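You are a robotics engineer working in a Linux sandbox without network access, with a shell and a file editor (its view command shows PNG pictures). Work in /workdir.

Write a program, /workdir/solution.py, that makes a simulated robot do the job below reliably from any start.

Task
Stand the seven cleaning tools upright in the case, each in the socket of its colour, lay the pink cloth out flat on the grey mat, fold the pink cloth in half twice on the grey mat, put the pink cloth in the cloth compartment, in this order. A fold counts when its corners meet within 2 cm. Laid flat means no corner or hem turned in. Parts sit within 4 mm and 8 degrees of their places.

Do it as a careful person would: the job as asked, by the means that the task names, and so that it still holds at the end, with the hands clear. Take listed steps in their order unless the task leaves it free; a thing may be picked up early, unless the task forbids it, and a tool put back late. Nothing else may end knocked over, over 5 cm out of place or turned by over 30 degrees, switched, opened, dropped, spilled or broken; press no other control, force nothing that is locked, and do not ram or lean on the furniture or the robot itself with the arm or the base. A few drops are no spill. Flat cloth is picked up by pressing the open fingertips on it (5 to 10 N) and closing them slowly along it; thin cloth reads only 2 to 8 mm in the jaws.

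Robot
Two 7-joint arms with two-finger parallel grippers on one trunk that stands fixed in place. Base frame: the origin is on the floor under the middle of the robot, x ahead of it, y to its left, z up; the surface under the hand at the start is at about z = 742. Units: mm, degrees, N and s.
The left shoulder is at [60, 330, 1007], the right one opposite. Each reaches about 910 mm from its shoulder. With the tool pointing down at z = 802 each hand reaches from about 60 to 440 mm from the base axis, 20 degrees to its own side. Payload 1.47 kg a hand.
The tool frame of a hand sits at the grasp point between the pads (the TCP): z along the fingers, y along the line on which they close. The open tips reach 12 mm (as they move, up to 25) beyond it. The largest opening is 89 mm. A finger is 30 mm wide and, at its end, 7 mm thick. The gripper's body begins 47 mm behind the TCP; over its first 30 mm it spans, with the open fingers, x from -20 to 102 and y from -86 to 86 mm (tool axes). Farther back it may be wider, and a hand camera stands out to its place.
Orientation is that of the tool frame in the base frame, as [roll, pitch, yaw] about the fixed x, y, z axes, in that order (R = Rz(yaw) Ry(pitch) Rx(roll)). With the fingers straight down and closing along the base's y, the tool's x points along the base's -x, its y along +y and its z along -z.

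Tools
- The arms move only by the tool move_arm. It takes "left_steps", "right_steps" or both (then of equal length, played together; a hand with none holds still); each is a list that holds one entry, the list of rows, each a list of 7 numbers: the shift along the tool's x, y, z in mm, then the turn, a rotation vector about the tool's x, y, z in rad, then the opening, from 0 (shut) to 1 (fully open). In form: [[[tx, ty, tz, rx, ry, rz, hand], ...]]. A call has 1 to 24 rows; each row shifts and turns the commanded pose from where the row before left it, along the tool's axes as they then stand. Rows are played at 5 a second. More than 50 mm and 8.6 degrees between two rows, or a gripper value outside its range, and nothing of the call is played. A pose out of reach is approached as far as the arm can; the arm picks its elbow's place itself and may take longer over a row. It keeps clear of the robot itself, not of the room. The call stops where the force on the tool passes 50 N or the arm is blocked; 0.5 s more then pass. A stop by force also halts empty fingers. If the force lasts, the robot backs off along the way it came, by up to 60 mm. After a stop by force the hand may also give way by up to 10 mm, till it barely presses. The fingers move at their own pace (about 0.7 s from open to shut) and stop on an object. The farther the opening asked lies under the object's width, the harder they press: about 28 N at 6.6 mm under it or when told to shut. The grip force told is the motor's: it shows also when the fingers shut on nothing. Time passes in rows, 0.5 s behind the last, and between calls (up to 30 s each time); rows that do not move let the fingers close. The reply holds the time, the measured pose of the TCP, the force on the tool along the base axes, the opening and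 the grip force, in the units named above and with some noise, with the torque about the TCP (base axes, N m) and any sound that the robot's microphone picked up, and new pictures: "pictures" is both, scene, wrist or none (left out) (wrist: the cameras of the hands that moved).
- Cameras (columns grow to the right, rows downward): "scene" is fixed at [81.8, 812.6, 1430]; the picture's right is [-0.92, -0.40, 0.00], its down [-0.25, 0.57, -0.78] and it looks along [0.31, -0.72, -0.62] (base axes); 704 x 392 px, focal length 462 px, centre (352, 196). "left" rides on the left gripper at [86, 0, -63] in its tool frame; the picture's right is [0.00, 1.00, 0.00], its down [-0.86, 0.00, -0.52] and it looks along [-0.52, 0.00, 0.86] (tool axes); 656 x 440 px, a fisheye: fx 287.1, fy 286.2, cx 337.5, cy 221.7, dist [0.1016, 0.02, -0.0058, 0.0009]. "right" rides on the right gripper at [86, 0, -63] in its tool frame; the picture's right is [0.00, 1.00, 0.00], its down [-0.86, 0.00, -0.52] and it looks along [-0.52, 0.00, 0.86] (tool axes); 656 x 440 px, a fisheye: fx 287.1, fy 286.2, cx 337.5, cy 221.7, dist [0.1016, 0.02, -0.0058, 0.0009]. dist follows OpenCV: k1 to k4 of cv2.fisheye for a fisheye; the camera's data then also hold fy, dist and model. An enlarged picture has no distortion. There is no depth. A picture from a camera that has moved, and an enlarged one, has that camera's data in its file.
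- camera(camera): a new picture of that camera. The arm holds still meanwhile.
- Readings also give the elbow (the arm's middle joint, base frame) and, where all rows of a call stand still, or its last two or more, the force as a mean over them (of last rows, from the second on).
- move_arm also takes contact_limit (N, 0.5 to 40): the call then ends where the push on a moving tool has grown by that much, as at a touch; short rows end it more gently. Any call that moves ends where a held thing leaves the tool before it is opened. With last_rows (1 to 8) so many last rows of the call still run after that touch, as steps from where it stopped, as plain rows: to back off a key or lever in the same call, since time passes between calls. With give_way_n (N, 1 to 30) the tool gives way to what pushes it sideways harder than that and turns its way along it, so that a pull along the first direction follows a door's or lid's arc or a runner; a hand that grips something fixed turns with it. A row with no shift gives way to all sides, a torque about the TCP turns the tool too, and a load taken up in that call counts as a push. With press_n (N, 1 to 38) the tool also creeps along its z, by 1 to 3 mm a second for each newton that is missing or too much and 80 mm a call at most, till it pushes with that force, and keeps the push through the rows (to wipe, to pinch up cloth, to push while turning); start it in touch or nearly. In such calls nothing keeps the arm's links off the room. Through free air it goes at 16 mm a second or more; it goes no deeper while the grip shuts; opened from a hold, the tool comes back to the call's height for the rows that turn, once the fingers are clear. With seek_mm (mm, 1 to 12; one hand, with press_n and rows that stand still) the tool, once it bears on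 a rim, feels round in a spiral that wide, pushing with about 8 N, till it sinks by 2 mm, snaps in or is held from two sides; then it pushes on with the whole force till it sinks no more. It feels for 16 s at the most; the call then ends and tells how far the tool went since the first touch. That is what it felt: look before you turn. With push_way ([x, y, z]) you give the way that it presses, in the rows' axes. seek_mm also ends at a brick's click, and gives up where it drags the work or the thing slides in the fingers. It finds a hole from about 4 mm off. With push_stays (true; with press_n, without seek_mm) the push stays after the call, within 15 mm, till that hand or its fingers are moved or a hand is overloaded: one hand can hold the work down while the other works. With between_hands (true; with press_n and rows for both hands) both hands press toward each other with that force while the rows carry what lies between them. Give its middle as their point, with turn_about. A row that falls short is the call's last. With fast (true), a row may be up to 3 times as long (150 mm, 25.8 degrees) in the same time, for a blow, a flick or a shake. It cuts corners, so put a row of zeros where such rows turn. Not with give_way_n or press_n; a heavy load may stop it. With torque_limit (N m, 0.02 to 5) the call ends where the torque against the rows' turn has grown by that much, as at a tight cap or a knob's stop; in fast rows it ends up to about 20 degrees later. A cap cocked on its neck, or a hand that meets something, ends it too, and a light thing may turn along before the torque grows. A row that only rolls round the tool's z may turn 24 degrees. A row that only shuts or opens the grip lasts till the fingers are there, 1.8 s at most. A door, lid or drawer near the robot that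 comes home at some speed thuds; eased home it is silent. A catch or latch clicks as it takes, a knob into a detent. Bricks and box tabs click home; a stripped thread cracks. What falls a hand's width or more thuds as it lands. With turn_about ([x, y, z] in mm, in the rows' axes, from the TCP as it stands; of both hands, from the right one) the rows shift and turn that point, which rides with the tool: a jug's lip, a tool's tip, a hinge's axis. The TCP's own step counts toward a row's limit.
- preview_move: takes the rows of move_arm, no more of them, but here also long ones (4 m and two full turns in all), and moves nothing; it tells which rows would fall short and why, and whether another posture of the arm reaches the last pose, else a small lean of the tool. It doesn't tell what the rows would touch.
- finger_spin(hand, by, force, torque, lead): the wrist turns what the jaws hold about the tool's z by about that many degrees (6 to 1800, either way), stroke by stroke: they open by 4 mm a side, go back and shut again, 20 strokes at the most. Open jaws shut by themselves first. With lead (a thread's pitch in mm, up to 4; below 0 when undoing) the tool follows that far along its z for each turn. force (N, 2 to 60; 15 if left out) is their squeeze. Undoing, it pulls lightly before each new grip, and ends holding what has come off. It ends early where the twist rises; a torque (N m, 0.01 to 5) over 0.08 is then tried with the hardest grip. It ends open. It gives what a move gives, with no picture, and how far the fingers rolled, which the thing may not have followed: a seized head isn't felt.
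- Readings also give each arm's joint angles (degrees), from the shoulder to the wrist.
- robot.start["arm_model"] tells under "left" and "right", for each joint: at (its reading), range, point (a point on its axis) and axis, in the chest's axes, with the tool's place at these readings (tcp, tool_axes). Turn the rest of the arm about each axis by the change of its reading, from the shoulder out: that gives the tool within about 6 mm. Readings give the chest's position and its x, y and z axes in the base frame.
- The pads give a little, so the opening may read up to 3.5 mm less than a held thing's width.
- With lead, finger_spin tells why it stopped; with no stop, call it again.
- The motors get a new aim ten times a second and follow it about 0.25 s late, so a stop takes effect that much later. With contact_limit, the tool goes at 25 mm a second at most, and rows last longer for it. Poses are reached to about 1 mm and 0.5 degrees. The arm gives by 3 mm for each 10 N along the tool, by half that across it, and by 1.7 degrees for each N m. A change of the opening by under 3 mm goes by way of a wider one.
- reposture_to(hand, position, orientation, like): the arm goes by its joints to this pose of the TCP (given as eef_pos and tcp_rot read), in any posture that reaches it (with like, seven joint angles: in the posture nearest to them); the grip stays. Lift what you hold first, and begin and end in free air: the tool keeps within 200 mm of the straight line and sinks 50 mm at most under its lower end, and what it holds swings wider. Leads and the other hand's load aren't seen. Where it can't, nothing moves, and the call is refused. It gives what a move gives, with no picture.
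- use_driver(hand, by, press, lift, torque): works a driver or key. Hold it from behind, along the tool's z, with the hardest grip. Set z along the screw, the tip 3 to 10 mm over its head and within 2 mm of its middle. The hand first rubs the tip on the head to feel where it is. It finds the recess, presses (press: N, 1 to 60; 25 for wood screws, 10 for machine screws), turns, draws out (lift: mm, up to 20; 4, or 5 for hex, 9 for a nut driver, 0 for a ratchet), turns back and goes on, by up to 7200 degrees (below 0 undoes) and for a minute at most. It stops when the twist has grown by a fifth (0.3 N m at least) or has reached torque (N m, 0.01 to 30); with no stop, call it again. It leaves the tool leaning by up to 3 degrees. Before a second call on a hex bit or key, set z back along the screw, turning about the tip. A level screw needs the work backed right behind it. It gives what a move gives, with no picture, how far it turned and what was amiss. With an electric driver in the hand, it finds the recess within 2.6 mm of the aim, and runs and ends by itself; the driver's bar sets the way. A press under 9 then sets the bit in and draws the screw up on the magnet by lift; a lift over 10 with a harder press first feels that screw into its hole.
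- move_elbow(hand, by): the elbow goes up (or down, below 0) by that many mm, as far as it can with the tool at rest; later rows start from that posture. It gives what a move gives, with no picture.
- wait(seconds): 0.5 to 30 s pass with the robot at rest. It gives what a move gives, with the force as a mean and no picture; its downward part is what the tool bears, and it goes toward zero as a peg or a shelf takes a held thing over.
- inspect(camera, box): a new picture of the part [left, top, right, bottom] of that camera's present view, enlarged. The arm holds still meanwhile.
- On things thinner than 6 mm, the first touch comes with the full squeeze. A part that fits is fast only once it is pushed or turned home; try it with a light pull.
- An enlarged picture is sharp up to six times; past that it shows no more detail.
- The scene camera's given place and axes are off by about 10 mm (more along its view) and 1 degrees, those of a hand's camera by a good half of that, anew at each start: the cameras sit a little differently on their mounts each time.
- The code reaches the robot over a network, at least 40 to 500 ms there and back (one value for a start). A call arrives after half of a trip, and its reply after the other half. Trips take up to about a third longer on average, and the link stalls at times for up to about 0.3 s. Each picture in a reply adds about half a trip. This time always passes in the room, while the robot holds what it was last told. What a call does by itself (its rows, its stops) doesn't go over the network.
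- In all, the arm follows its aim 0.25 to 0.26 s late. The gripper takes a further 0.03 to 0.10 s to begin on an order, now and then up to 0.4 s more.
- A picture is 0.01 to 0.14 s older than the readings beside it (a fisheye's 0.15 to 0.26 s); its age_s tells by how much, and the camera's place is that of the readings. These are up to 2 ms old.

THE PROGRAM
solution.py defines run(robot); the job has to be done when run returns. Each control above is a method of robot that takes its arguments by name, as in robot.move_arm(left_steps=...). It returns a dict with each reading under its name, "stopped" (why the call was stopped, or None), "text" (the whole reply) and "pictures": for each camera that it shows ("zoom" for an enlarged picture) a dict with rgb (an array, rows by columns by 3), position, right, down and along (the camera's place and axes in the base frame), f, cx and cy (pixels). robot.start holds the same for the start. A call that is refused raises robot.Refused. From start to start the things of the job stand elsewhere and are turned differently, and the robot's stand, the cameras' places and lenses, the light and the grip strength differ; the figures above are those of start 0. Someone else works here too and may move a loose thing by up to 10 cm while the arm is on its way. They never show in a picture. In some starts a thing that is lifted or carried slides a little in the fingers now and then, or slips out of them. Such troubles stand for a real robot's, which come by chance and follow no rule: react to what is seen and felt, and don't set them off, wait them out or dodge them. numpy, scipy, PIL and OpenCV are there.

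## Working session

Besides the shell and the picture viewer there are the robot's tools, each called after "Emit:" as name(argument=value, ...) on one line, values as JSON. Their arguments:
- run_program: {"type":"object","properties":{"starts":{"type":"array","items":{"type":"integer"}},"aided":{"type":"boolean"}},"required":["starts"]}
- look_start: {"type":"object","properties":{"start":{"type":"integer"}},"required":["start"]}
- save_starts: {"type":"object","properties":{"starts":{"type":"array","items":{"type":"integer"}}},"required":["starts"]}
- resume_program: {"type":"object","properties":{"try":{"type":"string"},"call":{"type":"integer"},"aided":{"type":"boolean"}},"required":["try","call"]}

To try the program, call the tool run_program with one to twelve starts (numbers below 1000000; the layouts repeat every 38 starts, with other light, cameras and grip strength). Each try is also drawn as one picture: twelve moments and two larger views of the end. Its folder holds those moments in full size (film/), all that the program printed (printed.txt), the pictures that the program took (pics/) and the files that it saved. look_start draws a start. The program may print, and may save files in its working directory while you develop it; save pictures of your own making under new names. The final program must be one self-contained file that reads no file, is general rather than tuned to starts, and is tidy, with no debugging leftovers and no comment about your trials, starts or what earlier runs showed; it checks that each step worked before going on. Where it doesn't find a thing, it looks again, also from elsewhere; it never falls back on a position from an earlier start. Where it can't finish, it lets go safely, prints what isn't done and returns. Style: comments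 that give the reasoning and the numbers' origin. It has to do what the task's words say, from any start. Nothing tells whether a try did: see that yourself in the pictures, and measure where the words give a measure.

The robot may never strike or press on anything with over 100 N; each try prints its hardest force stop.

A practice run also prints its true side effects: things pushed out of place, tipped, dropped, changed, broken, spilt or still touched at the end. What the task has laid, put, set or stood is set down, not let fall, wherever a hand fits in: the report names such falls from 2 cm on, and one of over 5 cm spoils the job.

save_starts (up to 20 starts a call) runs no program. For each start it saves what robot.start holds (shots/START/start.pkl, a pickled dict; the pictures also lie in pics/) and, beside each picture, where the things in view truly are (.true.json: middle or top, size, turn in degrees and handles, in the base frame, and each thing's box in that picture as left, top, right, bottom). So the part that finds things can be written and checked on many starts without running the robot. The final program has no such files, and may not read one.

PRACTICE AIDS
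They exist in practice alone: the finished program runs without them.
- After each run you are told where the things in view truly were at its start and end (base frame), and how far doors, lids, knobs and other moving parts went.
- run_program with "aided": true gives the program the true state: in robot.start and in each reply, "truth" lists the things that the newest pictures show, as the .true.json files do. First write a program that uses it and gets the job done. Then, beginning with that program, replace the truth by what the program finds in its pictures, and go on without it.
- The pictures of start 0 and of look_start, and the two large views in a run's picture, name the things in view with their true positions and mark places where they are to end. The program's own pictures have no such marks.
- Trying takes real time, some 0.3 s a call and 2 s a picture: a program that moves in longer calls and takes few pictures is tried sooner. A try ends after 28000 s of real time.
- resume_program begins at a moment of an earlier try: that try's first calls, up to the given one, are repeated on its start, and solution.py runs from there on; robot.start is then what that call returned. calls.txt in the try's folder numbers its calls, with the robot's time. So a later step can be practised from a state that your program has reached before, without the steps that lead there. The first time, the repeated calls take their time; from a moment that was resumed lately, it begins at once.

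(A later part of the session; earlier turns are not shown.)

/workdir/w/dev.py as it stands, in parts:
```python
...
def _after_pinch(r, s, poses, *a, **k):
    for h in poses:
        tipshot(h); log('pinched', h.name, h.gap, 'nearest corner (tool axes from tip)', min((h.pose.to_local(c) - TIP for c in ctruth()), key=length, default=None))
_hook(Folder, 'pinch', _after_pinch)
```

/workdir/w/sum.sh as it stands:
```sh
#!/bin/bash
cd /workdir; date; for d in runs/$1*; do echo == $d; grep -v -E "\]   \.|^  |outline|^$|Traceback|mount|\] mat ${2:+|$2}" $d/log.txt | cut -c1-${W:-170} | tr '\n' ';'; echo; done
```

Emit:
run_program(starts=[1,4,7,9,20,22,24,27,34,2,6,18], aided=true)

```text
start 1: the program ran to its end; ended at 263 s after 126 calls; force stops 0; side effects: none; picture: runs/015_start1/film.png
truly, at the start (base frame, mm): black kit case middle [655.0, 244.0, 755.0], turned -17.0 degrees; blue screen spray middle [418.0, 184.0, 788.0], turned -10.0 degrees; red air duster middle [422.0, 253.0, 792.0], turned 133.0 degrees; purple dropper bottle middle [390.0, 127.0, 779.0], turned -93.0 degrees; yellow keyboard brush middle [484.0, 425.0, 783.0], turned -102.0 degrees; green gel pot middle [546.0, 432.0, 768.0], turned 121.0 degrees; orange swab tube middle [404.0, 461.0, 782.0], turned -68.0 degrees; teal lens pen middle [373.0, 388.0, 778.0], turned 64.0 degrees; pink cloth middle [525.0, -115.0, 762.0], its own corners [[452.0, -50.0, 761.0], [508.0, -105.0, 743.0], [482.0, -160.0, 745.0], [592.0, -44.0, 743.0]], 28% lying open; grey mat top [560.0, -105.0, 742.0], turned -90.0 degrees; cloth compartment top [707.0, 227.0, 746.0], turned -17.0 degrees
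truly, at the end (base frame, mm): black kit case middle [655.0, 244.0, 755.0], turned -17.0 degrees; blue screen spray middle [418.0, 184.0, 788.0], turned -10.0 degrees; red air duster middle [422.0, 253.0, 792.0], turned 133.0 degrees; purple dropper bottle middle [390.0, 127.0, 779.0], turned -93.0 degrees; yellow keyboard brush middle [484.0, 425.0, 783.0], turned -102.0 degrees; green gel pot middle [546.0, 432.0, 768.0], turned 121.0 degrees; orange swab tube middle [404.0, 461.0, 782.0], turned -68.0 degrees; teal lens pen middle [373.0, 388.0, 778.0], turned 64.0 degrees; pink cloth middle [447.0, -84.0, 748.0], its own corners [[582.0, -85.0, 744.0], [406.0, -252.0, 743.0], [525.0, -38.0, 743.0], [440.0, 79.0, 750.0]], 47% lying open; grey mat top [560.0, -105.0, 742.0], turned -90.0 degrees; cloth compartment top [707.0, 227.0, 746.0], turned -17.0 degrees

start 4: the program ran to its end; ended at 285 s after 143 calls; force stops 0; side effects: none; picture: runs/015_start4/film.png
truly, at the start (base frame, mm): black kit case middle [718.0, 302.0, 755.0], turned 44.0 degrees; blue screen spray middle [492.0, 196.0, 788.0], turned 156.0 degrees; red air duster middle [598.0, 531.0, 792.0], turned 18.0 degrees; purple dropper bottle middle [480.0, 323.0, 779.0], turned -3.0 degrees; yellow keyboard brush middle [434.0, 333.0, 783.0], turned -75.0 degrees; green gel pot middle [496.0, 499.0, 768.0], turned 178.0 degrees; orange swab tube middle [497.0, 370.0, 782.0], turned 173.0 degrees; teal lens pen middle [446.0, 446.0, 778.0], turned 94.0 degrees; pink cloth middle [662.0, -2.0, 762.0], its own corners [[577.0, 43.0, 750.0], [634.0, -9.0, 743.0], [624.0, -56.0, 754.0], [714.0, 90.0, 743.0]], 24% lying open; grey mat top [610.0, -55.0, 742.0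], turned -90.0 degrees; cloth compartment top [757.0, 340.0, 746.0], turned 44.0 degrees
truly, at the end (base frame, mm): black kit case middle [718.0, 302.0, 755.0], turned 44.0 degrees; blue screen spray middle [492.0, 196.0, 788.0], turned 156.0 degrees; red air duster middle [598.0, 531.0, 792.0], turned 18.0 degrees; purple dropper bottle middle [480.0, 323.0, 779.0], turned -3.0 degrees; yellow keyboard brush middle [434.0, 333.0, 783.0], turned -75.0 degrees; green gel pot middle [496.0, 499.0, 768.0], turned 178.0 degrees; orange swab tube middle [497.0, 370.0, 782.0], turned 173.0 degrees; teal lens pen middle [446.0, 446.0, 778.0], turned 94.0 degrees; pink cloth middle [582.0, -47.0, 747.0], its own corners [[654.0, -18.0, 750.0], [738.0, -146.0, 743.0], [464.0, -179.0, 745.0], [426.0, 31.0, 758.0]], 74% lying open; grey mat top [610.0, -55.0, 742.0], turned -90.0 degrees; cloth compartment top [757.0, 340.0, 746.0], turned 44.0 degrees
truly, parts that move: light switch rocker turns from -7 (shut) to 7 (open) degrees: 7 at the start, 7 to 7 on the way, 7 at the end

start 7: the program ran to its end; ended at 292 s after 134 calls; force stops 0; side effects: none; picture: runs/015_start7/film.png
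truly, at the start (base frame, mm): black kit case middle [618.0, 244.0, 755.0], turned -94.0 degrees; blue screen spray middle [405.0, 447.0, 788.0], turned 42.0 degrees; red air duster middle [441.0, 161.0, 792.0], turned -107.0 degrees; purple dropper bottle middle [427.0, 94.0, 779.0], turned -81.0 degrees; yellow keyboard brush middle [385.0, 283.0, 783.0], turned -88.0 degrees; green gel pot middle [462.0, 235.0, 768.0], turned 141.0 degrees; orange swab tube middle [383.0, 205.0, 782.0], turned 174.0 degrees; teal lens pen middle [472.0, 94.0, 778.0], turned 41.0 degrees; pink cloth middle [587.0, -113.0, 760.0], its own corners [[494.0, -69.0, 757.0], [564.0, -99.0, 743.0], [570.0, -166.0, 765.0], [652.0, -12.0, 743.0]], 32% lying open; grey mat top [560.0, -155.0, 742.0], turned -90.0 degrees; cloth compartment top [615.0, 189.0, 746.0], turned -94.0 degrees
truly, at the end (base frame, mm): black kit case middle [618.0, 244.0, 755.0], turned -94.0 degrees; blue screen spray middle [405.0, 447.0, 788.0], turned 42.0 degrees; red air duster middle [441.0, 161.0, 792.0], turned -107.0 degrees; purple dropper bottle middle [427.0, 94.0, 779.0], turned -81.0 degrees; yellow keyboard brush middle [385.0, 283.0, 783.0], turned -88.0 degrees; green gel pot middle [462.0, 235.0, 768.0], turned 141.0 degrees; orange swab tube middle [383.0, 205.0, 782.0], turned 174.0 degrees; teal lens pen middle [472.0, 94.0, 778.0], turned 41.0 degrees; pink cloth middle [540.0, -165.0, 744.0], its own corners [[422.0, -18.0, 743.0], [401.0, -266.0, 759.0], [654.0, -317.0, 743.0], [692.0, -48.0, 743.0]], 97% lying open; grey mat top [560.0, -155.0, 742.0], turned -90.0 degrees; cloth compartment top [615.0, 189.0, 746.0], turned -94.0 degrees; teal t-shirt middle [388.0, 836.0, 784.0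], its own corners (two of the hem, then the upper outer ends) [[295.0, 828.0, 744.0], [399.0, 855.0, 742.0], [308.0, 708.0, 752.0], [320.0, 896.0, 741.0]], the middle of its top edge [499.0, 804.0, 744.0], 12% lying open
truly, parts that move: light switch rocker turns from -7 (shut) to 7 (open) degrees: 7 at the start, 7 to 7 on the way, 7 at the end

start 9: the program ran to its end; ended at 261 s after 133 calls; force stops 0; side effects: none; picture: runs/015_start9/film.png
truly, at the start (base frame, mm): black kit case middle [580.0, 220.0, 755.0], turned -75.0 degrees; blue screen spray middle [399.0, 236.0, 788.0], turned -19.0 degrees; red air duster middle [461.0, 443.0, 792.0], turned 116.0 degrees; purple dropper bottle middle [333.0, 117.0, 779.0], turned -136.0 degrees; yellow keyboard brush middle [421.0, 291.0, 783.0], turned -114.0 degrees; green gel pot middle [369.0, 367.0, 768.0], turned 124.0 degrees; orange swab tube middle [402.0, 175.0, 782.0], turned 165.0 degrees; teal lens pen middle [400.0, 84.0, 778.0], turned 121.0 degrees; pink cloth middle [501.0, -100.0, 762.0], its own corners [[445.0, -28.0, 758.0], [492.0, -93.0, 743.0], [451.0, -143.0, 754.0], [560.0, -18.0, 743.0]], 26% lying open; grey mat top [510.0, -155.0, 742.0], turned -90.0 degrees; cloth compartment top [595.0, 167.0, 746.0], turned -75.0 degrees
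truly, at the end (base frame, mm): black kit case middle [580.0, 220.0, 755.0], turned -75.0 degrees; blue screen spray middle [399.0, 236.0, 788.0], turned -19.0 degrees; red air duster middle [461.0, 443.0, 792.0], turned 116.0 degrees; purple dropper bottle middle [333.0, 117.0, 779.0], turned -136.0 degrees; yellow keyboard brush middle [421.0, 291.0, 783.0], turned -114.0 degrees; green gel pot middle [369.0, 367.0, 768.0], turned 124.0 degrees; orange swab tube middle [402.0, 175.0, 782.0], turned 165.0 degrees; teal lens pen middle [400.0, 84.0, 778.0], turned 121.0 degrees; pink cloth middle [500.0, -156.0, 744.0], its own corners [[356.0, -36.0, 750.0], [380.0, -288.0, 754.0], [642.0, -285.0, 743.0], [628.0, -16.0, 743.0]], 97% lying open; grey mat top [510.0, -155.0, 742.0], turned -90.0 degrees; cloth compartment top [595.0, 167.0, 746.0], turned -75.0 degrees; teal t-shirt middle [339.0, 836.0, 784.0], its own corners (two of the hem, then the upper outer ends) [[245.0, 828.0, 744.0], [349.0, 855.0, 742.0], [258.0, 708.0, 752.0], [270.0, 896.0, 741.0]], the middle of its top edge [449.0, 804.0, 744.0], 12% lying open
truly, parts that move: light switch rocker turns from -7 (shut) to 7 (open) degrees: 7 at the start, 7 to 7 on the way, 7 at the end

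start 20: the program ran to its end; ended at 280 s after 127 calls; force stops 0; side effects: none; picture: runs/015_start20/film.png
truly, at the start (base frame, mm): black kit case middle [595.0, 301.0, 755.0], turned -83.0 degrees; blue screen spray middle [421.0, 372.0, 788.0], turned 165.0 degrees; red air duster middle [411.0, 81.0, 792.0], turned 168.0 degrees; purple dropper bottle middle [338.0, 266.0, 779.0], turned -152.0 degrees; yellow keyboard brush middle [366.0, 358.0, 783.0], turned -117.0 degrees; green gel pot middle [330.0, 411.0, 768.0], turned -79.0 degrees; orange swab tube middle [399.0, 422.0, 782.0], turned -84.0 degrees; teal lens pen middle [401.0, 143.0, 778.0], turned -138.0 degrees; pink cloth middle [499.0, -134.0, 761.0], its own corners [[475.0, -40.0, 752.0], [491.0, -126.0, 743.0], [444.0, -161.0, 743.0], [577.0, -92.0, 744.0]], 24% lying open; grey mat top [510.0, -155.0, 742.0], turned -90.0 degrees; cloth compartment top [602.0, 247.0, 746.0], turned -83.0 degrees; light switch rocker middle [836.0, -330.0, 1143.0], turned to 7.0 degrees (shut -7.0, open 7.0)
truly, at the end (base frame, mm): black kit case middle [595.0, 301.0, 755.0], turned -83.0 degrees; blue screen spray middle [421.0, 372.0, 788.0], turned 165.0 degrees; red air duster middle [373.0, 133.0, 757.0], turned -133.0 degrees; purple dropper bottle middle [338.0, 266.0, 779.0], turned -152.0 degrees; yellow keyboard brush middle [366.0, 358.0, 783.0], turned -117.0 degrees; green gel pot middle [330.0, 411.0, 768.0], turned -79.0 degrees; orange swab tube middle [399.0, 422.0, 782.0], turned -84.0 degrees; teal lens pen middle [402.0, 144.0, 778.0], turned -138.0 degrees; pink cloth middle [467.0, -140.0, 745.0], its own corners [[557.0, 26.0, 743.0], [614.0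, -238.0, 747.0], [366.0, -283.0, 772.0], [394.0, -44.0, 744.0]], 83% lying open; grey mat top [510.0, -155.0, 742.0], turned -90.0 degrees; cloth compartment top [602.0, 247.0, 746.0], turned -83.0 degrees; teal t-shirt middle [338.0, 836.0, 784.0], its own corners (two of the hem, then the upper outer ends) [[245.0, 828.0, 744.0], [349.0, 855.0, 742.0], [258.0, 708.0, 752.0], [270.0, 896.0, 741.0]], the middle of its top edge [449.0, 804.0, 744.0], 12% lying open
truly, parts that move: light switch rocker turns from -7 (shut) to 7 (open) degrees: 7 at the start, 7 to 7 on the way, 7 at the end

start 22: the program ran to its end; ended at 366 s after 182 calls; force stops 0; side effects: none; picture: runs/015_start22/film.png
truly, at the start (base frame, mm): black kit case middle [748.0, 220.0, 755.0], turned 12.0 degrees; blue screen spray middle [466.0, 206.0, 788.0], turned -58.0 degrees; red air duster middle [613.0, 378.0, 792.0], turned 85.0 degrees; purple dropper bottle middle [470.0, 378.0, 779.0], turned 137.0 degrees; yellow keyboard brush middle [520.0, 229.0, 783.0], turned -53.0 degrees; green gel pot middle [457.0, 457.0, 768.0], turned 148.0 degrees; orange swab tube middle [481.0, 85.0, 782.0], turned -151.0 degrees; teal lens pen middle [554.0, 402.0, 778.0], turned -142.0 degrees; pink cloth middle [583.0, -103.0, 762.0], its own corners [[494.0, -73.0, 752.0], [556.0, -118.0, 743.0], [572.0, -158.0, 754.0], [605.0, 0.0, 743.0]], 25% lying open; grey mat top [610.0, -155.0, 742.0], turned -90.0 degrees; cloth compartment top [802.0, 232.0, 746.0], turned 12.0 degrees
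truly, at the end (base frame, mm): black kit case middle [748.0, 220.0, 755.0], turned 12.0 degrees; blue screen spray middle [466.0, 206.0, 788.0], turned -58.0 degrees; red air duster middle [613.0, 378.0, 792.0], turned 85.0 degrees; purple dropper bottle middle [470.0, 378.0, 779.0], turned 137.0 degrees; yellow keyboard brush middle [520.0, 229.0, 783.0], turned -53.0 degrees; green gel pot middle [457.0, 457.0, 768.0], turned 148.0 degrees; orange swab tube middle [481.0, 85.0, 782.0], turned -151.0 degrees; teal lens pen middle [554.0, 402.0, 778.0], turned -142.0 degrees; pink cloth middle [485.0, -169.0, 749.0], its own corners [[513.0, -343.0, 750.0], [419.0, -205.0, 757.0], [424.0, -5.0, 765.0], [577.0, -212.0, 750.0]], 44% lying open; grey mat top [610.0, -155.0, 742.0], turned -90.0 degrees; cloth compartment top [802.0, 232.0, 746.0], turned 12.0 degrees; teal t-shirt middle [438.0, 836.0, 784.0], its own corners (two of the hem, then the upper outer ends) [[345.0, 828.0, 744.0], [449.0, 855.0, 742.0], [358.0, 708.0, 752.0], [370.0, 896.0, 741.0]], the middle of its top edge [549.0, 804.0, 744.0], 12% lying open
truly, parts that move: light switch rocker turns from -7 (shut) to 7 (open) degrees: 7 at the start, 7 to 7 on the way, 7 at the end

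start 24: the program ran to its end; ended at 268 s after 133 calls; force stops 0; side effects: none; picture: runs/015_start24/film.png
truly, at the start (base frame, mm): black kit case middle [729.0, 246.0, 755.0], turned -18.0 degrees; blue screen spray middle [514.0, 88.0, 788.0], turned 170.0 degrees; red air duster middle [454.0, 445.0, 792.0], turned -135.0 degrees; purple dropper bottle middle [462.0, 77.0, 779.0], turned 58.0 degrees; yellow keyboard brush middle [505.0, 336.0, 783.0], turned -68.0 degrees; green gel pot middle [517.0, 400.0, 768.0], turned 171.0 degrees; orange swab tube middle [626.0, 81.0, 782.0], turned -95.0 degrees; teal lens pen middle [489.0, 277.0, 778.0], turned -99.0 degrees; pink cloth middle [620.0, -102.0, 761.0], its own corners [[538.0, -55.0, 760.0], [597.0, -94.0, 743.0], [589.0, -167.0, 757.0], [664.0, -20.0, 743.0]], 26% lying open; grey mat top [610.0, -155.0, 742.0], turned -90.0 degrees; cloth compartment top [781.0, 229.0, 746.0], turned -18.0 degrees
truly, at the end (base frame, mm): black kit case middle [729.0, 246.0, 755.0], turned -18.0 degrees; blue screen spray middle [514.0, 88.0, 788.0], turned 170.0 degrees; red air duster middle [454.0, 445.0, 792.0], turned -135.0 degrees; purple dropper bottle middle [462.0, 77.0, 779.0], turned 58.0 degrees; yellow keyboard brush middle [505.0, 336.0, 783.0], turned -68.0 degrees; green gel pot middle [517.0, 400.0, 768.0], turned 171.0 degrees; orange swab tube middle [626.0, 81.0, 782.0], turned -95.0 degrees; teal lens pen middle [489.0, 277.0, 778.0], turned -99.0 degrees; pink cloth middle [580.0, -163.0, 746.0], its own corners [[707.0, -304.0, 743.0], [445.0, -268.0, 758.0], [443.0, -39.0, 751.0], [692.0, -47.0, 743.0]], 90% lying open; grey mat top [610.0, -155.0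, 742.0], turned -90.0 degrees; cloth compartment top [781.0, 229.0, 746.0], turned -18.0 degrees; teal t-shirt middle [438.0, 836.0, 784.0], its own corners (two of the hem, then the upper outer ends) [[345.0, 828.0, 744.0], [449.0, 855.0, 742.0], [358.0, 708.0, 752.0], [370.0, 896.0, 741.0]], the middle of its top edge [549.0, 804.0, 744.0], 12% lying open
truly, parts that move: light switch rocker turns from -7 (shut) to 7 (open) degrees: 7 at the start, 7 to 7 on the way, 7 at the end

start 27: the program ran to its end; ended at 269 s after 125 calls; force stops 0; side effects: none; picture: runs/015_start27/film.png
truly, at the start (base frame, mm): black kit case middle [733.0, 371.0, 755.0], turned 97.0 degrees; blue screen spray middle [535.0, 478.0, 788.0], turned 108.0 degrees; red air duster middle [572.0, 226.0, 792.0], turned -95.0 degrees; purple dropper bottle middle [572.0, 314.0, 779.0], turned -171.0 degrees; yellow keyboard brush middle [520.0, 380.0, 783.0], turned -73.0 degrees; green gel pot middle [506.0, 314.0, 768.0], turned 175.0 degrees; orange swab tube middle [476.0, 245.0, 782.0], turned 89.0 degrees; teal lens pen middle [514.0, 164.0, 778.0], turned -9.0 degrees; pink cloth middle [589.0, -171.0, 765.0], its own corners [[535.0, -96.0, 760.0], [574.0, -154.0, 743.0], [561.0, -210.0, 744.0], [644.0, -94.0, 743.0]], 26% lying open; grey mat top [610.0, -105.0, 742.0], turned -90.0 degrees; cloth compartment top [726.0, 425.0, 746.0], turned 97.0 degrees
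truly, at the end (base frame, mm): black kit case middle [733.0, 371.0, 755.0], turned 97.0 degrees; blue screen spray middle [535.0, 478.0, 788.0], turned 108.0 degrees; red air duster middle [572.0, 226.0, 792.0], turned -95.0 degrees; purple dropper bottle middle [572.0, 314.0, 779.0], turned -171.0 degrees; yellow keyboard brush middle [520.0, 380.0, 783.0], turned -73.0 degrees; green gel pot middle [506.0, 314.0, 768.0], turned 175.0 degrees; orange swab tube middle [476.0, 245.0, 782.0], turned 89.0 degrees; teal lens pen middle [514.0, 164.0, 778.0], turned -9.0 degrees; pink cloth middle [549.0, -128.0, 746.0], its own corners [[707.0, -34.0, 743.0], [621.0, -288.0, 741.0], [484.0, -224.0, 743.0], [455.0, 19.0, 754.0]], 84% lying open; grey mat top [610.0, -105.0, 742.0], turned -90.0 degrees; cloth compartment top [726.0, 425.0, 746.0], turned 97.0 degrees

start 34: the program ran to its end; ended at 308 s after 143 calls; force stops 0; side effects: none; picture: runs/015_start34/film.png
truly, at the start (base frame, mm): black kit case middle [567.0, 186.0, 755.0], turned 16.0 degrees; blue screen spray middle [556.0, 417.0, 788.0], turned -69.0 degrees; red air duster middle [351.0, 394.0, 792.0], turned -154.0 degrees; purple dropper bottle middle [362.0, 148.0, 779.0], turned -159.0 degrees; yellow keyboard brush middle [412.0, 353.0, 783.0], turned -110.0 degrees; green gel pot middle [449.0, 433.0, 768.0], turned 152.0 degrees; orange swab tube middle [311.0, 117.0, 782.0], turned -117.0 degrees; teal lens pen middle [321.0, 238.0, 778.0], turned 50.0 degrees; pink cloth middle [526.0, -104.0, 762.0], its own corners [[477.0, -30.0, 753.0], [516.0, -92.0, 743.0], [469.0, -133.0, 754.0], [602.0, -35.0, 743.0]], 26% lying open; grey mat top [510.0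, -155.0, 742.0], turned -90.0 degrees; cloth compartment top [619.0, 201.0, 746.0], turned 16.0 degrees
truly, at the end (base frame, mm): black kit case middle [567.0, 186.0, 755.0], turned 16.0 degrees; blue screen spray middle [556.0, 417.0, 788.0], turned -69.0 degrees; red air duster middle [351.0, 394.0, 792.0], turned -154.0 degrees; purple dropper bottle middle [362.0, 148.0, 779.0], turned -159.0 degrees; yellow keyboard brush middle [412.0, 353.0, 783.0], turned -110.0 degrees; green gel pot middle [449.0, 433.0, 768.0], turned 152.0 degrees; orange swab tube middle [311.0, 117.0, 782.0], turned -117.0 degrees; teal lens pen middle [321.0, 238.0, 778.0], turned 50.0 degrees; pink cloth middle [490.0, -138.0, 744.0], its own corners [[621.0, -39.0, 747.0], [391.0, -55.0, 767.0], [356.0, -264.0, 743.0], [624.0, -265.0, 743.0]], 87% lying open; grey mat top [510.0, -155.0, 742.0], turned -90.0 degrees; cloth compartment top [619.0, 201.0, 746.0], turned 16.0 degrees; teal t-shirt middle [339.0, 836.0, 784.0], its own corners (two of the hem, then the upper outer ends) [[245.0, 828.0, 744.0], [349.0, 855.0, 742.0], [258.0, 708.0, 752.0], [270.0, 896.0, 741.0]], the middle of its top edge [449.0, 804.0, 744.0], 12% lying open
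truly, parts that move: light switch rocker turns from -7 (shut) to 7 (open) degrees: 7 at the start, 7 to 7 on the way, 7 at the end

start 2: the program ran to its end; ended at 267 s after 124 calls; force stops 1, the hardest at 53 N; side effects: none; picture: runs/015_start2/film.png
truly, at the start (base frame, mm): black kit case middle [669.0, 285.0, 755.0], turned 95.0 degrees; blue screen spray middle [388.0, 422.0, 788.0], turned 140.0 degrees; red air duster middle [393.0, 69.0, 792.0], turned -86.0 degrees; purple dropper bottle middle [438.0, 153.0, 779.0], turned 37.0 degrees; yellow keyboard brush middle [468.0, 254.0, 783.0], turned -109.0 degrees; green gel pot middle [459.0, 370.0, 768.0], turned 162.0 degrees; orange swab tube middle [512.0, 222.0, 782.0], turned 167.0 degrees; teal lens pen middle [386.0, 183.0, 778.0], turned 171.0 degrees; pink cloth middle [533.0, -195.0, 762.0], its own corners [[459.0, -138.0, 757.0], [520.0, -186.0, 743.0], [504.0, -253.0, 762.0], [578.0, -103.0, 743.0]], 29% lying open; grey mat top [510.0, -155.0, 742.0], turned -90.0 degrees; cloth compartment top [663.0, 340.0, 746.0], turned 95.0 degrees
truly, at the end (base frame, mm): black kit case middle [669.0, 285.0, 755.0], turned 95.0 degrees; blue screen spray middle [388.0, 422.0, 788.0], turned 140.0 degrees; red air duster middle [329.0, 98.0, 757.0], turned 99.0 degrees; purple dropper bottle middle [438.0, 153.0, 779.0], turned 37.0 degrees; yellow keyboard brush middle [468.0, 254.0, 783.0], turned -109.0 degrees; green gel pot middle [459.0, 370.0, 768.0], turned 162.0 degrees; orange swab tube middle [512.0, 222.0, 782.0], turned 167.0 degrees; teal lens pen middle [386.0, 183.0, 778.0], turned 171.0 degrees; pink cloth middle [423.0, -162.0, 746.0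], its own corners [[475.0, -311.0, 744.0], [511.0, -42.0, 751.0], [471.0, -15.0, 746.0], [454.0, -279.0, 752.0]], 52% lying open; grey mat top [510.0, -155.0, 742.0], turned -90.0 degrees; cloth compartment top [663.0, 340.0, 746.0], turned 95.0 degrees; teal t-shirt middle [338.0, 836.0, 784.0], its own corners (two of the hem, then the upper outer ends) [[245.0, 828.0, 744.0], [349.0, 855.0, 742.0], [258.0, 708.0, 752.0], [270.0, 896.0, 741.0]], the middle of its top edge [449.0, 804.0, 744.0], 12% lying open
truly, parts that move: light switch rocker turns from -7 (shut) to 7 (open) degrees: 7 at the start, 7 to 7 on the way, 7 at the end

start 6: the program ran to its end; ended at 272 s after 125 calls; force stops 0; side effects: none; picture: runs/015_start6/film.png
truly, at the start (base frame, mm): black kit case middle [642.0, 361.0, 755.0], turned -20.0 degrees; blue screen spray middle [555.0, 175.0, 788.0], turned -56.0 degrees; red air duster middle [409.0, 535.0, 792.0], turned -123.0 degrees; purple dropper bottle middle [426.0, 171.0, 779.0], turned 4.0 degrees; yellow keyboard brush middle [403.0, 286.0, 783.0], turned -91.0 degrees; green gel pot middle [480.0, 541.0, 768.0], turned 90.0 degrees; orange swab tube middle [367.0, 194.0, 782.0], turned 66.0 degrees; teal lens pen middle [360.0, 439.0, 778.0], turned -130.0 degrees; pink cloth middle [530.0, -26.0, 762.0], its own corners [[474.0, 36.0, 759.0], [523.0, -14.0, 743.0], [469.0, -57.0, 746.0], [604.0, 40.0, 743.0]], 24% lying open; grey mat top [510.0, -55.0, 742.0], turned -90.0 degrees; cloth compartment top [693.0, 342.0, 746.0], turned -20.0 degrees; light switch rocker middle [836.0, -230.0, 1143.0], turned to 7.0 degrees (shut -7.0, open 7.0)
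truly, at the end (base frame, mm): black kit case middle [642.0, 361.0, 755.0], turned -20.0 degrees; blue screen spray middle [588.0, 130.0, 758.0], turned -167.0 degrees; red air duster middle [409.0, 535.0, 792.0], turned -123.0 degrees; purple dropper bottle middle [426.0, 171.0, 779.0], turned 4.0 degrees; yellow keyboard brush middle [403.0, 286.0, 783.0], turned -91.0 degrees; green gel pot middle [480.0, 541.0, 768.0], turned 90.0 degrees; orange swab tube middle [367.0, 194.0, 782.0], turned 66.0 degrees; teal lens pen middle [360.0, 439.0, 778.0], turned -130.0 degrees; pink cloth middle [450.0, -62.0, 746.0], its own corners [[409.0, -202.0, 743.0], [567.0, -192.0, 755.0], [563.0, 77.0, 743.0], [408.0, 61.0, 743.0]], 74% lying open; grey mat top [510.0, -55.0, 742.0], turned -90.0 degrees; cloth compartment top [693.0, 342.0, 746.0], turned -20.0 degrees
truly, parts that move: light switch rocker turns from -7 (shut) to 7 (open) degrees: 7 at the start, 7 to 7 on the way, 7 at the end

start 18: the program ran to its end; ended at 339 s after 167 calls; force stops 0; side effects: none; picture: runs/015_start18/film.png
truly, at the start (base frame, mm): black kit case middle [525.0, 218.0, 755.0], turned 71.0 degrees; blue screen spray middle [293.0, 159.0, 788.0], turned -6.0 degrees; red air duster middle [344.0, 415.0, 792.0], turned 170.0 degrees; purple dropper bottle middle [294.0, 208.0, 779.0], turned 97.0 degrees; yellow keyboard brush middle [309.0, 326.0, 783.0], turned -118.0 degrees; green gel pot middle [270.0, 461.0, 768.0], turned -163.0 degrees; orange swab tube middle [327.0, 72.0, 782.0], turned -122.0 degrees; teal lens pen middle [406.0, 438.0, 778.0], turned -164.0 degrees; pink cloth middle [442.0, -214.0, 762.0], its own corners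 [[364.0, -175.0, 756.0], [420.0, -201.0, 743.0], [410.0, -270.0, 766.0], [460.0, -118.0, 743.0]], 26% lying open; grey mat top [410.0, -155.0, 742.0], turned -90.0 degrees; cloth compartment top [544.0, 270.0, 746.0], turned 71.0 degrees
truly, at the end (base frame, mm): black kit case middle [525.0, 218.0, 755.0], turned 71.0 degrees; blue screen spray middle [293.0, 159.0, 788.0], turned -6.0 degrees; red air duster middle [344.0, 415.0, 792.0], turned 170.0 degrees; purple dropper bottle middle [294.0, 208.0, 779.0], turned 97.0 degrees; yellow keyboard brush middle [309.0, 326.0, 783.0], turned -118.0 degrees; green gel pot middle [270.0, 461.0, 768.0], turned -163.0 degrees; orange swab tube middle [327.0, 72.0, 782.0], turned -122.0 degrees; teal lens pen middle [406.0, 438.0, 778.0], turned -164.0 degrees; pink cloth middle [356.0, -160.0, 747.0], its own corners [[295.0, -38.0, 748.0], [434.0, -45.0, 743.0], [496.0, -286.0, 751.0], [255.0, -269.0, 761.0]], 70% lying open; grey mat top [410.0, -155.0, 742.0], turned -90.0 degrees; cloth compartment top [544.0, 270.0, 746.0], turned 71.0 degrees; teal t-shirt middle [238.0, 836.0, 784.0], its own corners (two of the hem, then the upper outer ends) [[145.0, 828.0, 744.0], [249.0, 855.0, 742.0], [158.0, 708.0, 752.0], [170.0, 896.0, 741.0]], the middle of its top edge [349.0, 804.0, 744.0], 12% lying open
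```

```bash
cd /workdir; w/sum.sh 015 | sed -E 's/nearest corner \(tool axes from tip\)//g; s/np.float64//g; s/array//g; s/([0-9]\.[0-9]{2})[0-9]+/\1/g; s/ +/ /g'
```

```text
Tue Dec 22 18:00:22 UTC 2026
== runs/015_start1
[44 79s] anchor left -0.54 [584.2 -55.1 742. ] [ 0. -0.] None;[53 104s] pinched left 1.9 [ -3. -30.2 23.6];[61 120s] partner ((2.55), ([ 594.7, -119.2, 742. ]), ([0., 0.]));[69 136s] pinched right 2.3 [66.1 21.6 21.3];[71 142s] taut 231.38 239.51 [1.9, 2.3];[82 167s] partner ((2.69), ([ 488.2, -246. , 742. ]), ([0., 0.]));[90 182s] pinched right 2.6 [-4.7 2.6 2.8];[92 189s] taut 270.25 290.32 [1.9, 2.6];[102 207s] partner ((2.63), ([ 428.9, -237.3, 742. ]), ([0., 0.]));[110 227s] pinched right 2.0 [-22.3 0.3 -0.8];[112 233s] taut 277.95 294.06 [1.9, 2.0];
== runs/015_start18
[44 71s] anchor left -0.66 [ 463.5 -132.7 742. ] [0. 0.] None;[53 89s] pinched left 2.0 [-0.4 -0.7 -4.7];[60 103s] partner ((-0.24), ([ 500. , -115.6, 742. ]), ([ 0., -0.]));[68 123s] pinched right 2.3 [19.8 70.2 13.8];[70 128s] taut 252.71 244.35 [2.0, 2.3];[80 148s] anchor left -2.41 [ 474.9 -101. 742. ] [ 0. -0.] -0.58;[89 172s] pinched left 2.2 [ 0.4 -0.2 -9. ];[98 192s] pinched right 2.8 [0.8 0.5 0.5];[100 197s] taut 237.02 230.77 [2.2, 2.8];[110 217s] anchor left -0.16 [262.1 -38.6 742. ] [-0. -0.] None;[120 243s] pinched left 3.0 [-11.3 0.3 -12. ];[127 257s] partner ((2.66), ([ 536.8, -192.8, 742. ]), ([0., 0.]));[135 271s] pinched right 2.4 [22.4 0.6 4.3];[137 278s] taut 318.55 339.14 [3.6, 2.4];[146 294s] partner ((-0.10), ([ 425. , -146.6, 742. ]), ([0., 0.]));[154 310s] pinched right 2.0 [-0.2 0.8 -0.8];[156 315s] taut 220.04 213.52 [3.7, 2.0];
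== runs/015_start2
[44 78s] anchor left -0.79 [ 575.4 -115.8 742. ] [ 0. -0.] None;[53 100s] pinched left 2.4 [-2.7 -0.7 -0.2];[60 114s] partner ((2.34), ([ 522.8, -273.3, 742. ]), ([0., 0.]));[68 132s] pinched right 1.9 [ 28. 1.1 -11.1];[70 139s] taut 292.21 348.89 [2.4, 1.9];[73 148s] SETBACK stopped in row 18 (left hand): the force on the tool passed its limit at 53 N (the readings are from after the stop); the commanded pose is now the meas;[87 181s] anchor left -0.27 [ 593.4 -127.9 742. ] [ 0. -0.] None;[96 206s] pinched left 2.1 [-47.2 52.4 22. ];[103 219s] partner ((-0.52), ([ 440.6, -230.6, 742. ]), ([ 0., -0.]));[111 238s] pinched right 3.1 [ 52.2 -94.9 17.5];[113 244s] taut 217.19 223.11 [2.1, 2.6];
== runs/015_start20
[43 80s] anchor left -0.52 [ 567. -100.3 742. ] [ 0. -0.] None;[52 106s] pinched left 2.1 [ 2.2 -0.4 0.7];[59 121s] partner ((-0.54), ([ 539.7, -223.2, 742. ]), ([0., 0.]));[67 141s] pinched right 2.9 [-0. 0.7 -8.1];[69 149s] taut 267.23 335.84 [2.1, 2.9];[78 166s] partner ((-0.41), ([ 535.6, -139.9, 742. ]), ([-0., 0.]));[86 186s] pinched right 1.7 [-2.4 1. -0.3];[88 192s] taut 222.6 209.83 [2.1, 1.7];[99 213s] anchor right -1.86 [ 370.9 -271.4 742. ] [ 0. -0.] -0.69;[107 235s] pinched right 2.1 [ -8.7 -0.5 -12.5];[114 252s] SETBACK stopped in row 5 (left hand): the held thing left the tool; the commanded pose is now the measured one;
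== runs/015_start22
[44 72s] anchor left -0.51 [604.6 -13. 742. ] [0. 0.] None;[53 95s] pinched left 2.9 [-1. -0.8 2.4];[61 109s] partner ((3.38), ([ 676.7, -124.2, 742. ]), ([0., 0.]));[69 129s] pinched right 2.1 [-15.3 -21.7 24.4];[71 136s] taut 232.41 266.47 [2.9, 2.1];[81 153s] partner ((-0.46), ([ 658.6, -131.5, 742. ]), ([-0., 0.]));[89 172s] pinched right 2.2 [0.4 0.1 0.5];[91 178s] taut 214.25 227.87 [2.9, 2.2];[102 197s] anchor left -0.68 [593.8 -4.9 742. ] [ 0. -0.] None;[111 220s] pinched left 2.5 [20.8 0.6 0.7];[118 233s] partner ((3.16), ([ 609.9, -242.6, 742. ]), ([0., 0.]));[126 251s] pinched right 3.7 [26.2 -7. 19.6];[129 259s] taut 261.54 278.36 [2.5, 3.9];[138 274s] partner ((2.20), ([ 578.1, -235.4, 742. ]), ([0., 0.]));[146 293s] pinched right 2.4 [ 21.8 -31.1 7.3];[148 298s] taut 240.87 249.59 [2.5, 2.4];[158 314s] partner ((2.07), ([ 488.8, -306.9, 742. ]), ([ 0., -0.]));[166 332s] pinched right 2.8 [ 56.4 20.7 -12.7];[168 337s] taut 278.15 293.4 [2.5, 3.0];
== runs/015_start24
[44 77s] anchor left -0.49 [691.7 -38.2 744.6] [ 5.5 -8.3] None;[53 97s] pinched left 2.0 [-36.4 6.2 21.3];[61 113s] partner ((-0.45), ([ 674.7, -157.6, 742. ]), ([0., 0.]));[69 128s] pinched right 3.0 [-24.8 -2.4 17.2];[71 135s] taut 254.16 280.26 [2.0, 3.0];[81 152s] partner ((-0.39), ([ 675.3, -153.6, 742. ]), ([0., 0.]));[89 171s] pinched right 3.1 [-1. 0.8 0.6];[91 177s] taut 248.46 251.97 [2.0, 1.9];[101 196s] anchor left -2.13 [567.8 20.8 742. ] [ 0. -0.] -0.47;[110 218s] pinched left 2.3 [ 3.9 -0.8 -0.1];[119 239s] pinched right 2.5 [ -0.1 -0.1 -17. ];[122 245s] taut 250.59 236.76 [2.3, 2.3];
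== runs/015_start27
[44 84s] anchor left -0.62 [ 638. -106.4 744.6] [ 9.1 -4.2] None;[53 110s] pinched left 2.1 [ 4.3 -1.6 0.1];[60 125s] partner ((-0.46), ([662.1, -54.6, 742. ]), ([-0., 0.]));[68 142s] pinched right 2.8 [-56.5 -33.6 9.1];[70 150s] taut 214.72 248.24 [2.1, 2.8];[82 172s] anchor left -1.97 [674.2 -31.8 744.6] [ 5.1 -8.6] -0.51;[89 191s] SETBACK the fingers did not catch the cloth;[97 205s] anchor right -1.67 [ 606.6 -267.2 742. ] [0. 0.] -0.11;[105 225s] pinched right 2.8 [2.2 0.6 0.1];[112 242s] SETBACK the fingers did not catch the cloth;
== runs/015_start34
[44 76s] anchor left -0.72 [597.2 -46.6 742. ] [ 0. -0.] None;[53 100s] pinched left 2.7 [-0.6 -0.3 0.5];[61 115s] partner ((-0.14), ([ 579.9, -117.7, 742. ]), ([ 0., -0.]));[69 135s] pinched right 2.3 [ 2.8 51.9 24.4];[71 140s] taut 237.58 238.96 [2.7, 2.3];[81 161s] anchor left -2.05 [587.1 -90.6 742. ] [ 0. -0.] -0.42;[90 186s] pinched left 1.9 [-2.9 -0.8 -0.3];[99 206s] pinched right 1.7 [20.5 9.4 5.5];[101 211s] taut 257.54 233.05 [1.9, 1.7];[111 231s] anchor left -1.93 [ 375.5 -276.6 742. ] [ 0. -0.] -0.49;[121 258s] pinched left 2.1 [ 23.7 -10.2 3.7];[130 278s] pinched right 1.7 [-3.9 0.3 0.1];[132 284s] taut 216.28 209.59 [2.1, 1.7];
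== runs/015_start4
[44 72s] anchor left -0.57 [710.1 77.5 742. ] [ 0. -0.] None;[53 94s] pinched left 1.4 [ 0.4 -16.1 24. ];[61 108s] partner ((2.11), ([693.2, -35.4, 742. ]), ([0., 0.]));[69 126s] pinched right 1.8 [-32.8 -7.2 -12.3];[70 128s] SETBACK stopped in row 5 (left hand): the held thing left the tool; the commanded pose is now the measured one;[83 160s] anchor left -0.55 [675.4 15.4 742. ] [ 0. -0.] None;[92 183s] pinched left 1.7 [ 0.3 -0.3 -5.5];[100 198s] partner ((2.52), ([ 631.4, -155.5, 742. ]), ([0., 0.]));[108 216s] pinched right 2.7 [-82.2 14.8 27. ];[110 222s] taut 288.37 306.0 [1.1, 2.7];[120 238s] partner ((-0.40), ([653.9, -64.6, 742. ]), ([-0., 0.]));[128 256s] pinched right 2.5 [ 0.6 0.1 -0.2];[131 262s] taut 243.57 230.49 [1.1, 2.0];
== runs/015_start6
[44 85s] anchor left -0.79 [624. -16. 742.] [-0. -0.] None;[53 109s] pinched left 2.1 [-60.1 7.2 23.3];[61 126s] partner ((-0.37), ([493.9, -96.1, 742. ]), ([ 0., -0.]));[69 142s] pinched right 2.7 [-0.3 15.6 21.3];[71 147s] taut 214.33 210.78 [2.1, 2.7];[81 168s] anchor left -1.96 [537.8 80.2 742. ] [ 0. -0.] -0.31;[88 187s] SETBACK the fingers did not catch the cloth;[96 201s] anchor right -1.99 [ 550.2 -178.5 742. ] [0. 0.] -0.61;[104 222s] pinched right 1.7 [ 0.4 -0.1 -17.4];[111 244s] SETBACK the fingers did not catch the cloth;
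== runs/015_start7
[44 81s] anchor left -0.72 [649.2 -23.5 742. ] [ 0. -0.] None;[53 106s] pinched left 2.9 [-0.3 -0.6 0.9];[60 121s] partner ((2.22), ([ 604.6, -225.9, 742. ]), ([0., 0.]));[68 142s] pinched right 2.7 [ 18.9 -1.4 -24. ];[70 149s] taut 279.79 330.45 [2.9, 2.7];[80 167s] partner ((-0.39), ([ 592.7, -167. , 742. ]), ([0., 0.]));[88 188s] pinched right 2.5 [-0.1 0.2 0.4];[90 194s] taut 245.09 218.57 [2.9, 2.5];[101 215s] anchor left -1.59 [632.4 -3.4 742. ] [ 0. -0.] -0.19;[110 241s] pinched left 2.4 [-1.9 -0.5 -0.5];[119 259s] pinched right 2.2 [23.4 0.2 -0.3];[122 266s] taut 259.73 234.69 [2.6, 1.8];
== runs/015_start9
[44 77s] anchor left -0.57 [557. -31. 742.] [ 0. -0.] None;[53 96s] pinched left 2.0 [-1.8 -0.1 0.6];[61 111s] partner ((2.29), ([ 532.4, -268.2, 742. ]), ([0., 0.]));[69 130s] pinched right 2.7 [45. 19.7 -1.6];[71 137s] taut 293.55 329.24 [1.4, 2.7];[80 153s] partner ((-0.51), ([ 550.7, -170.9, 742. ]), ([-0., 0.]));[88 168s] pinched right 2.0 [1.4 0.5 0.4];[90 174s] taut 248.79 221.3 [2.0, 1.6];[101 194s] anchor left -2.08 [595.3 -9.2 742. ] [ 0. -0.] -0.51;[110 217s] pinched left 1.7 [-1. 0.2 -4.8];[119 233s] pinched right 1.1 [20.1 -0.4 -0.7];[121 237s] taut 266.66 245.65 [1.7, 1.1];
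```

```bash
cd /workdir; python3 w/mont.py 5 390 runs/015_start7/o*.png runs/015_start9/o*.png runs/015_start24/o*.png runs/015_start34/o*.png
```

```text
(no output)
```

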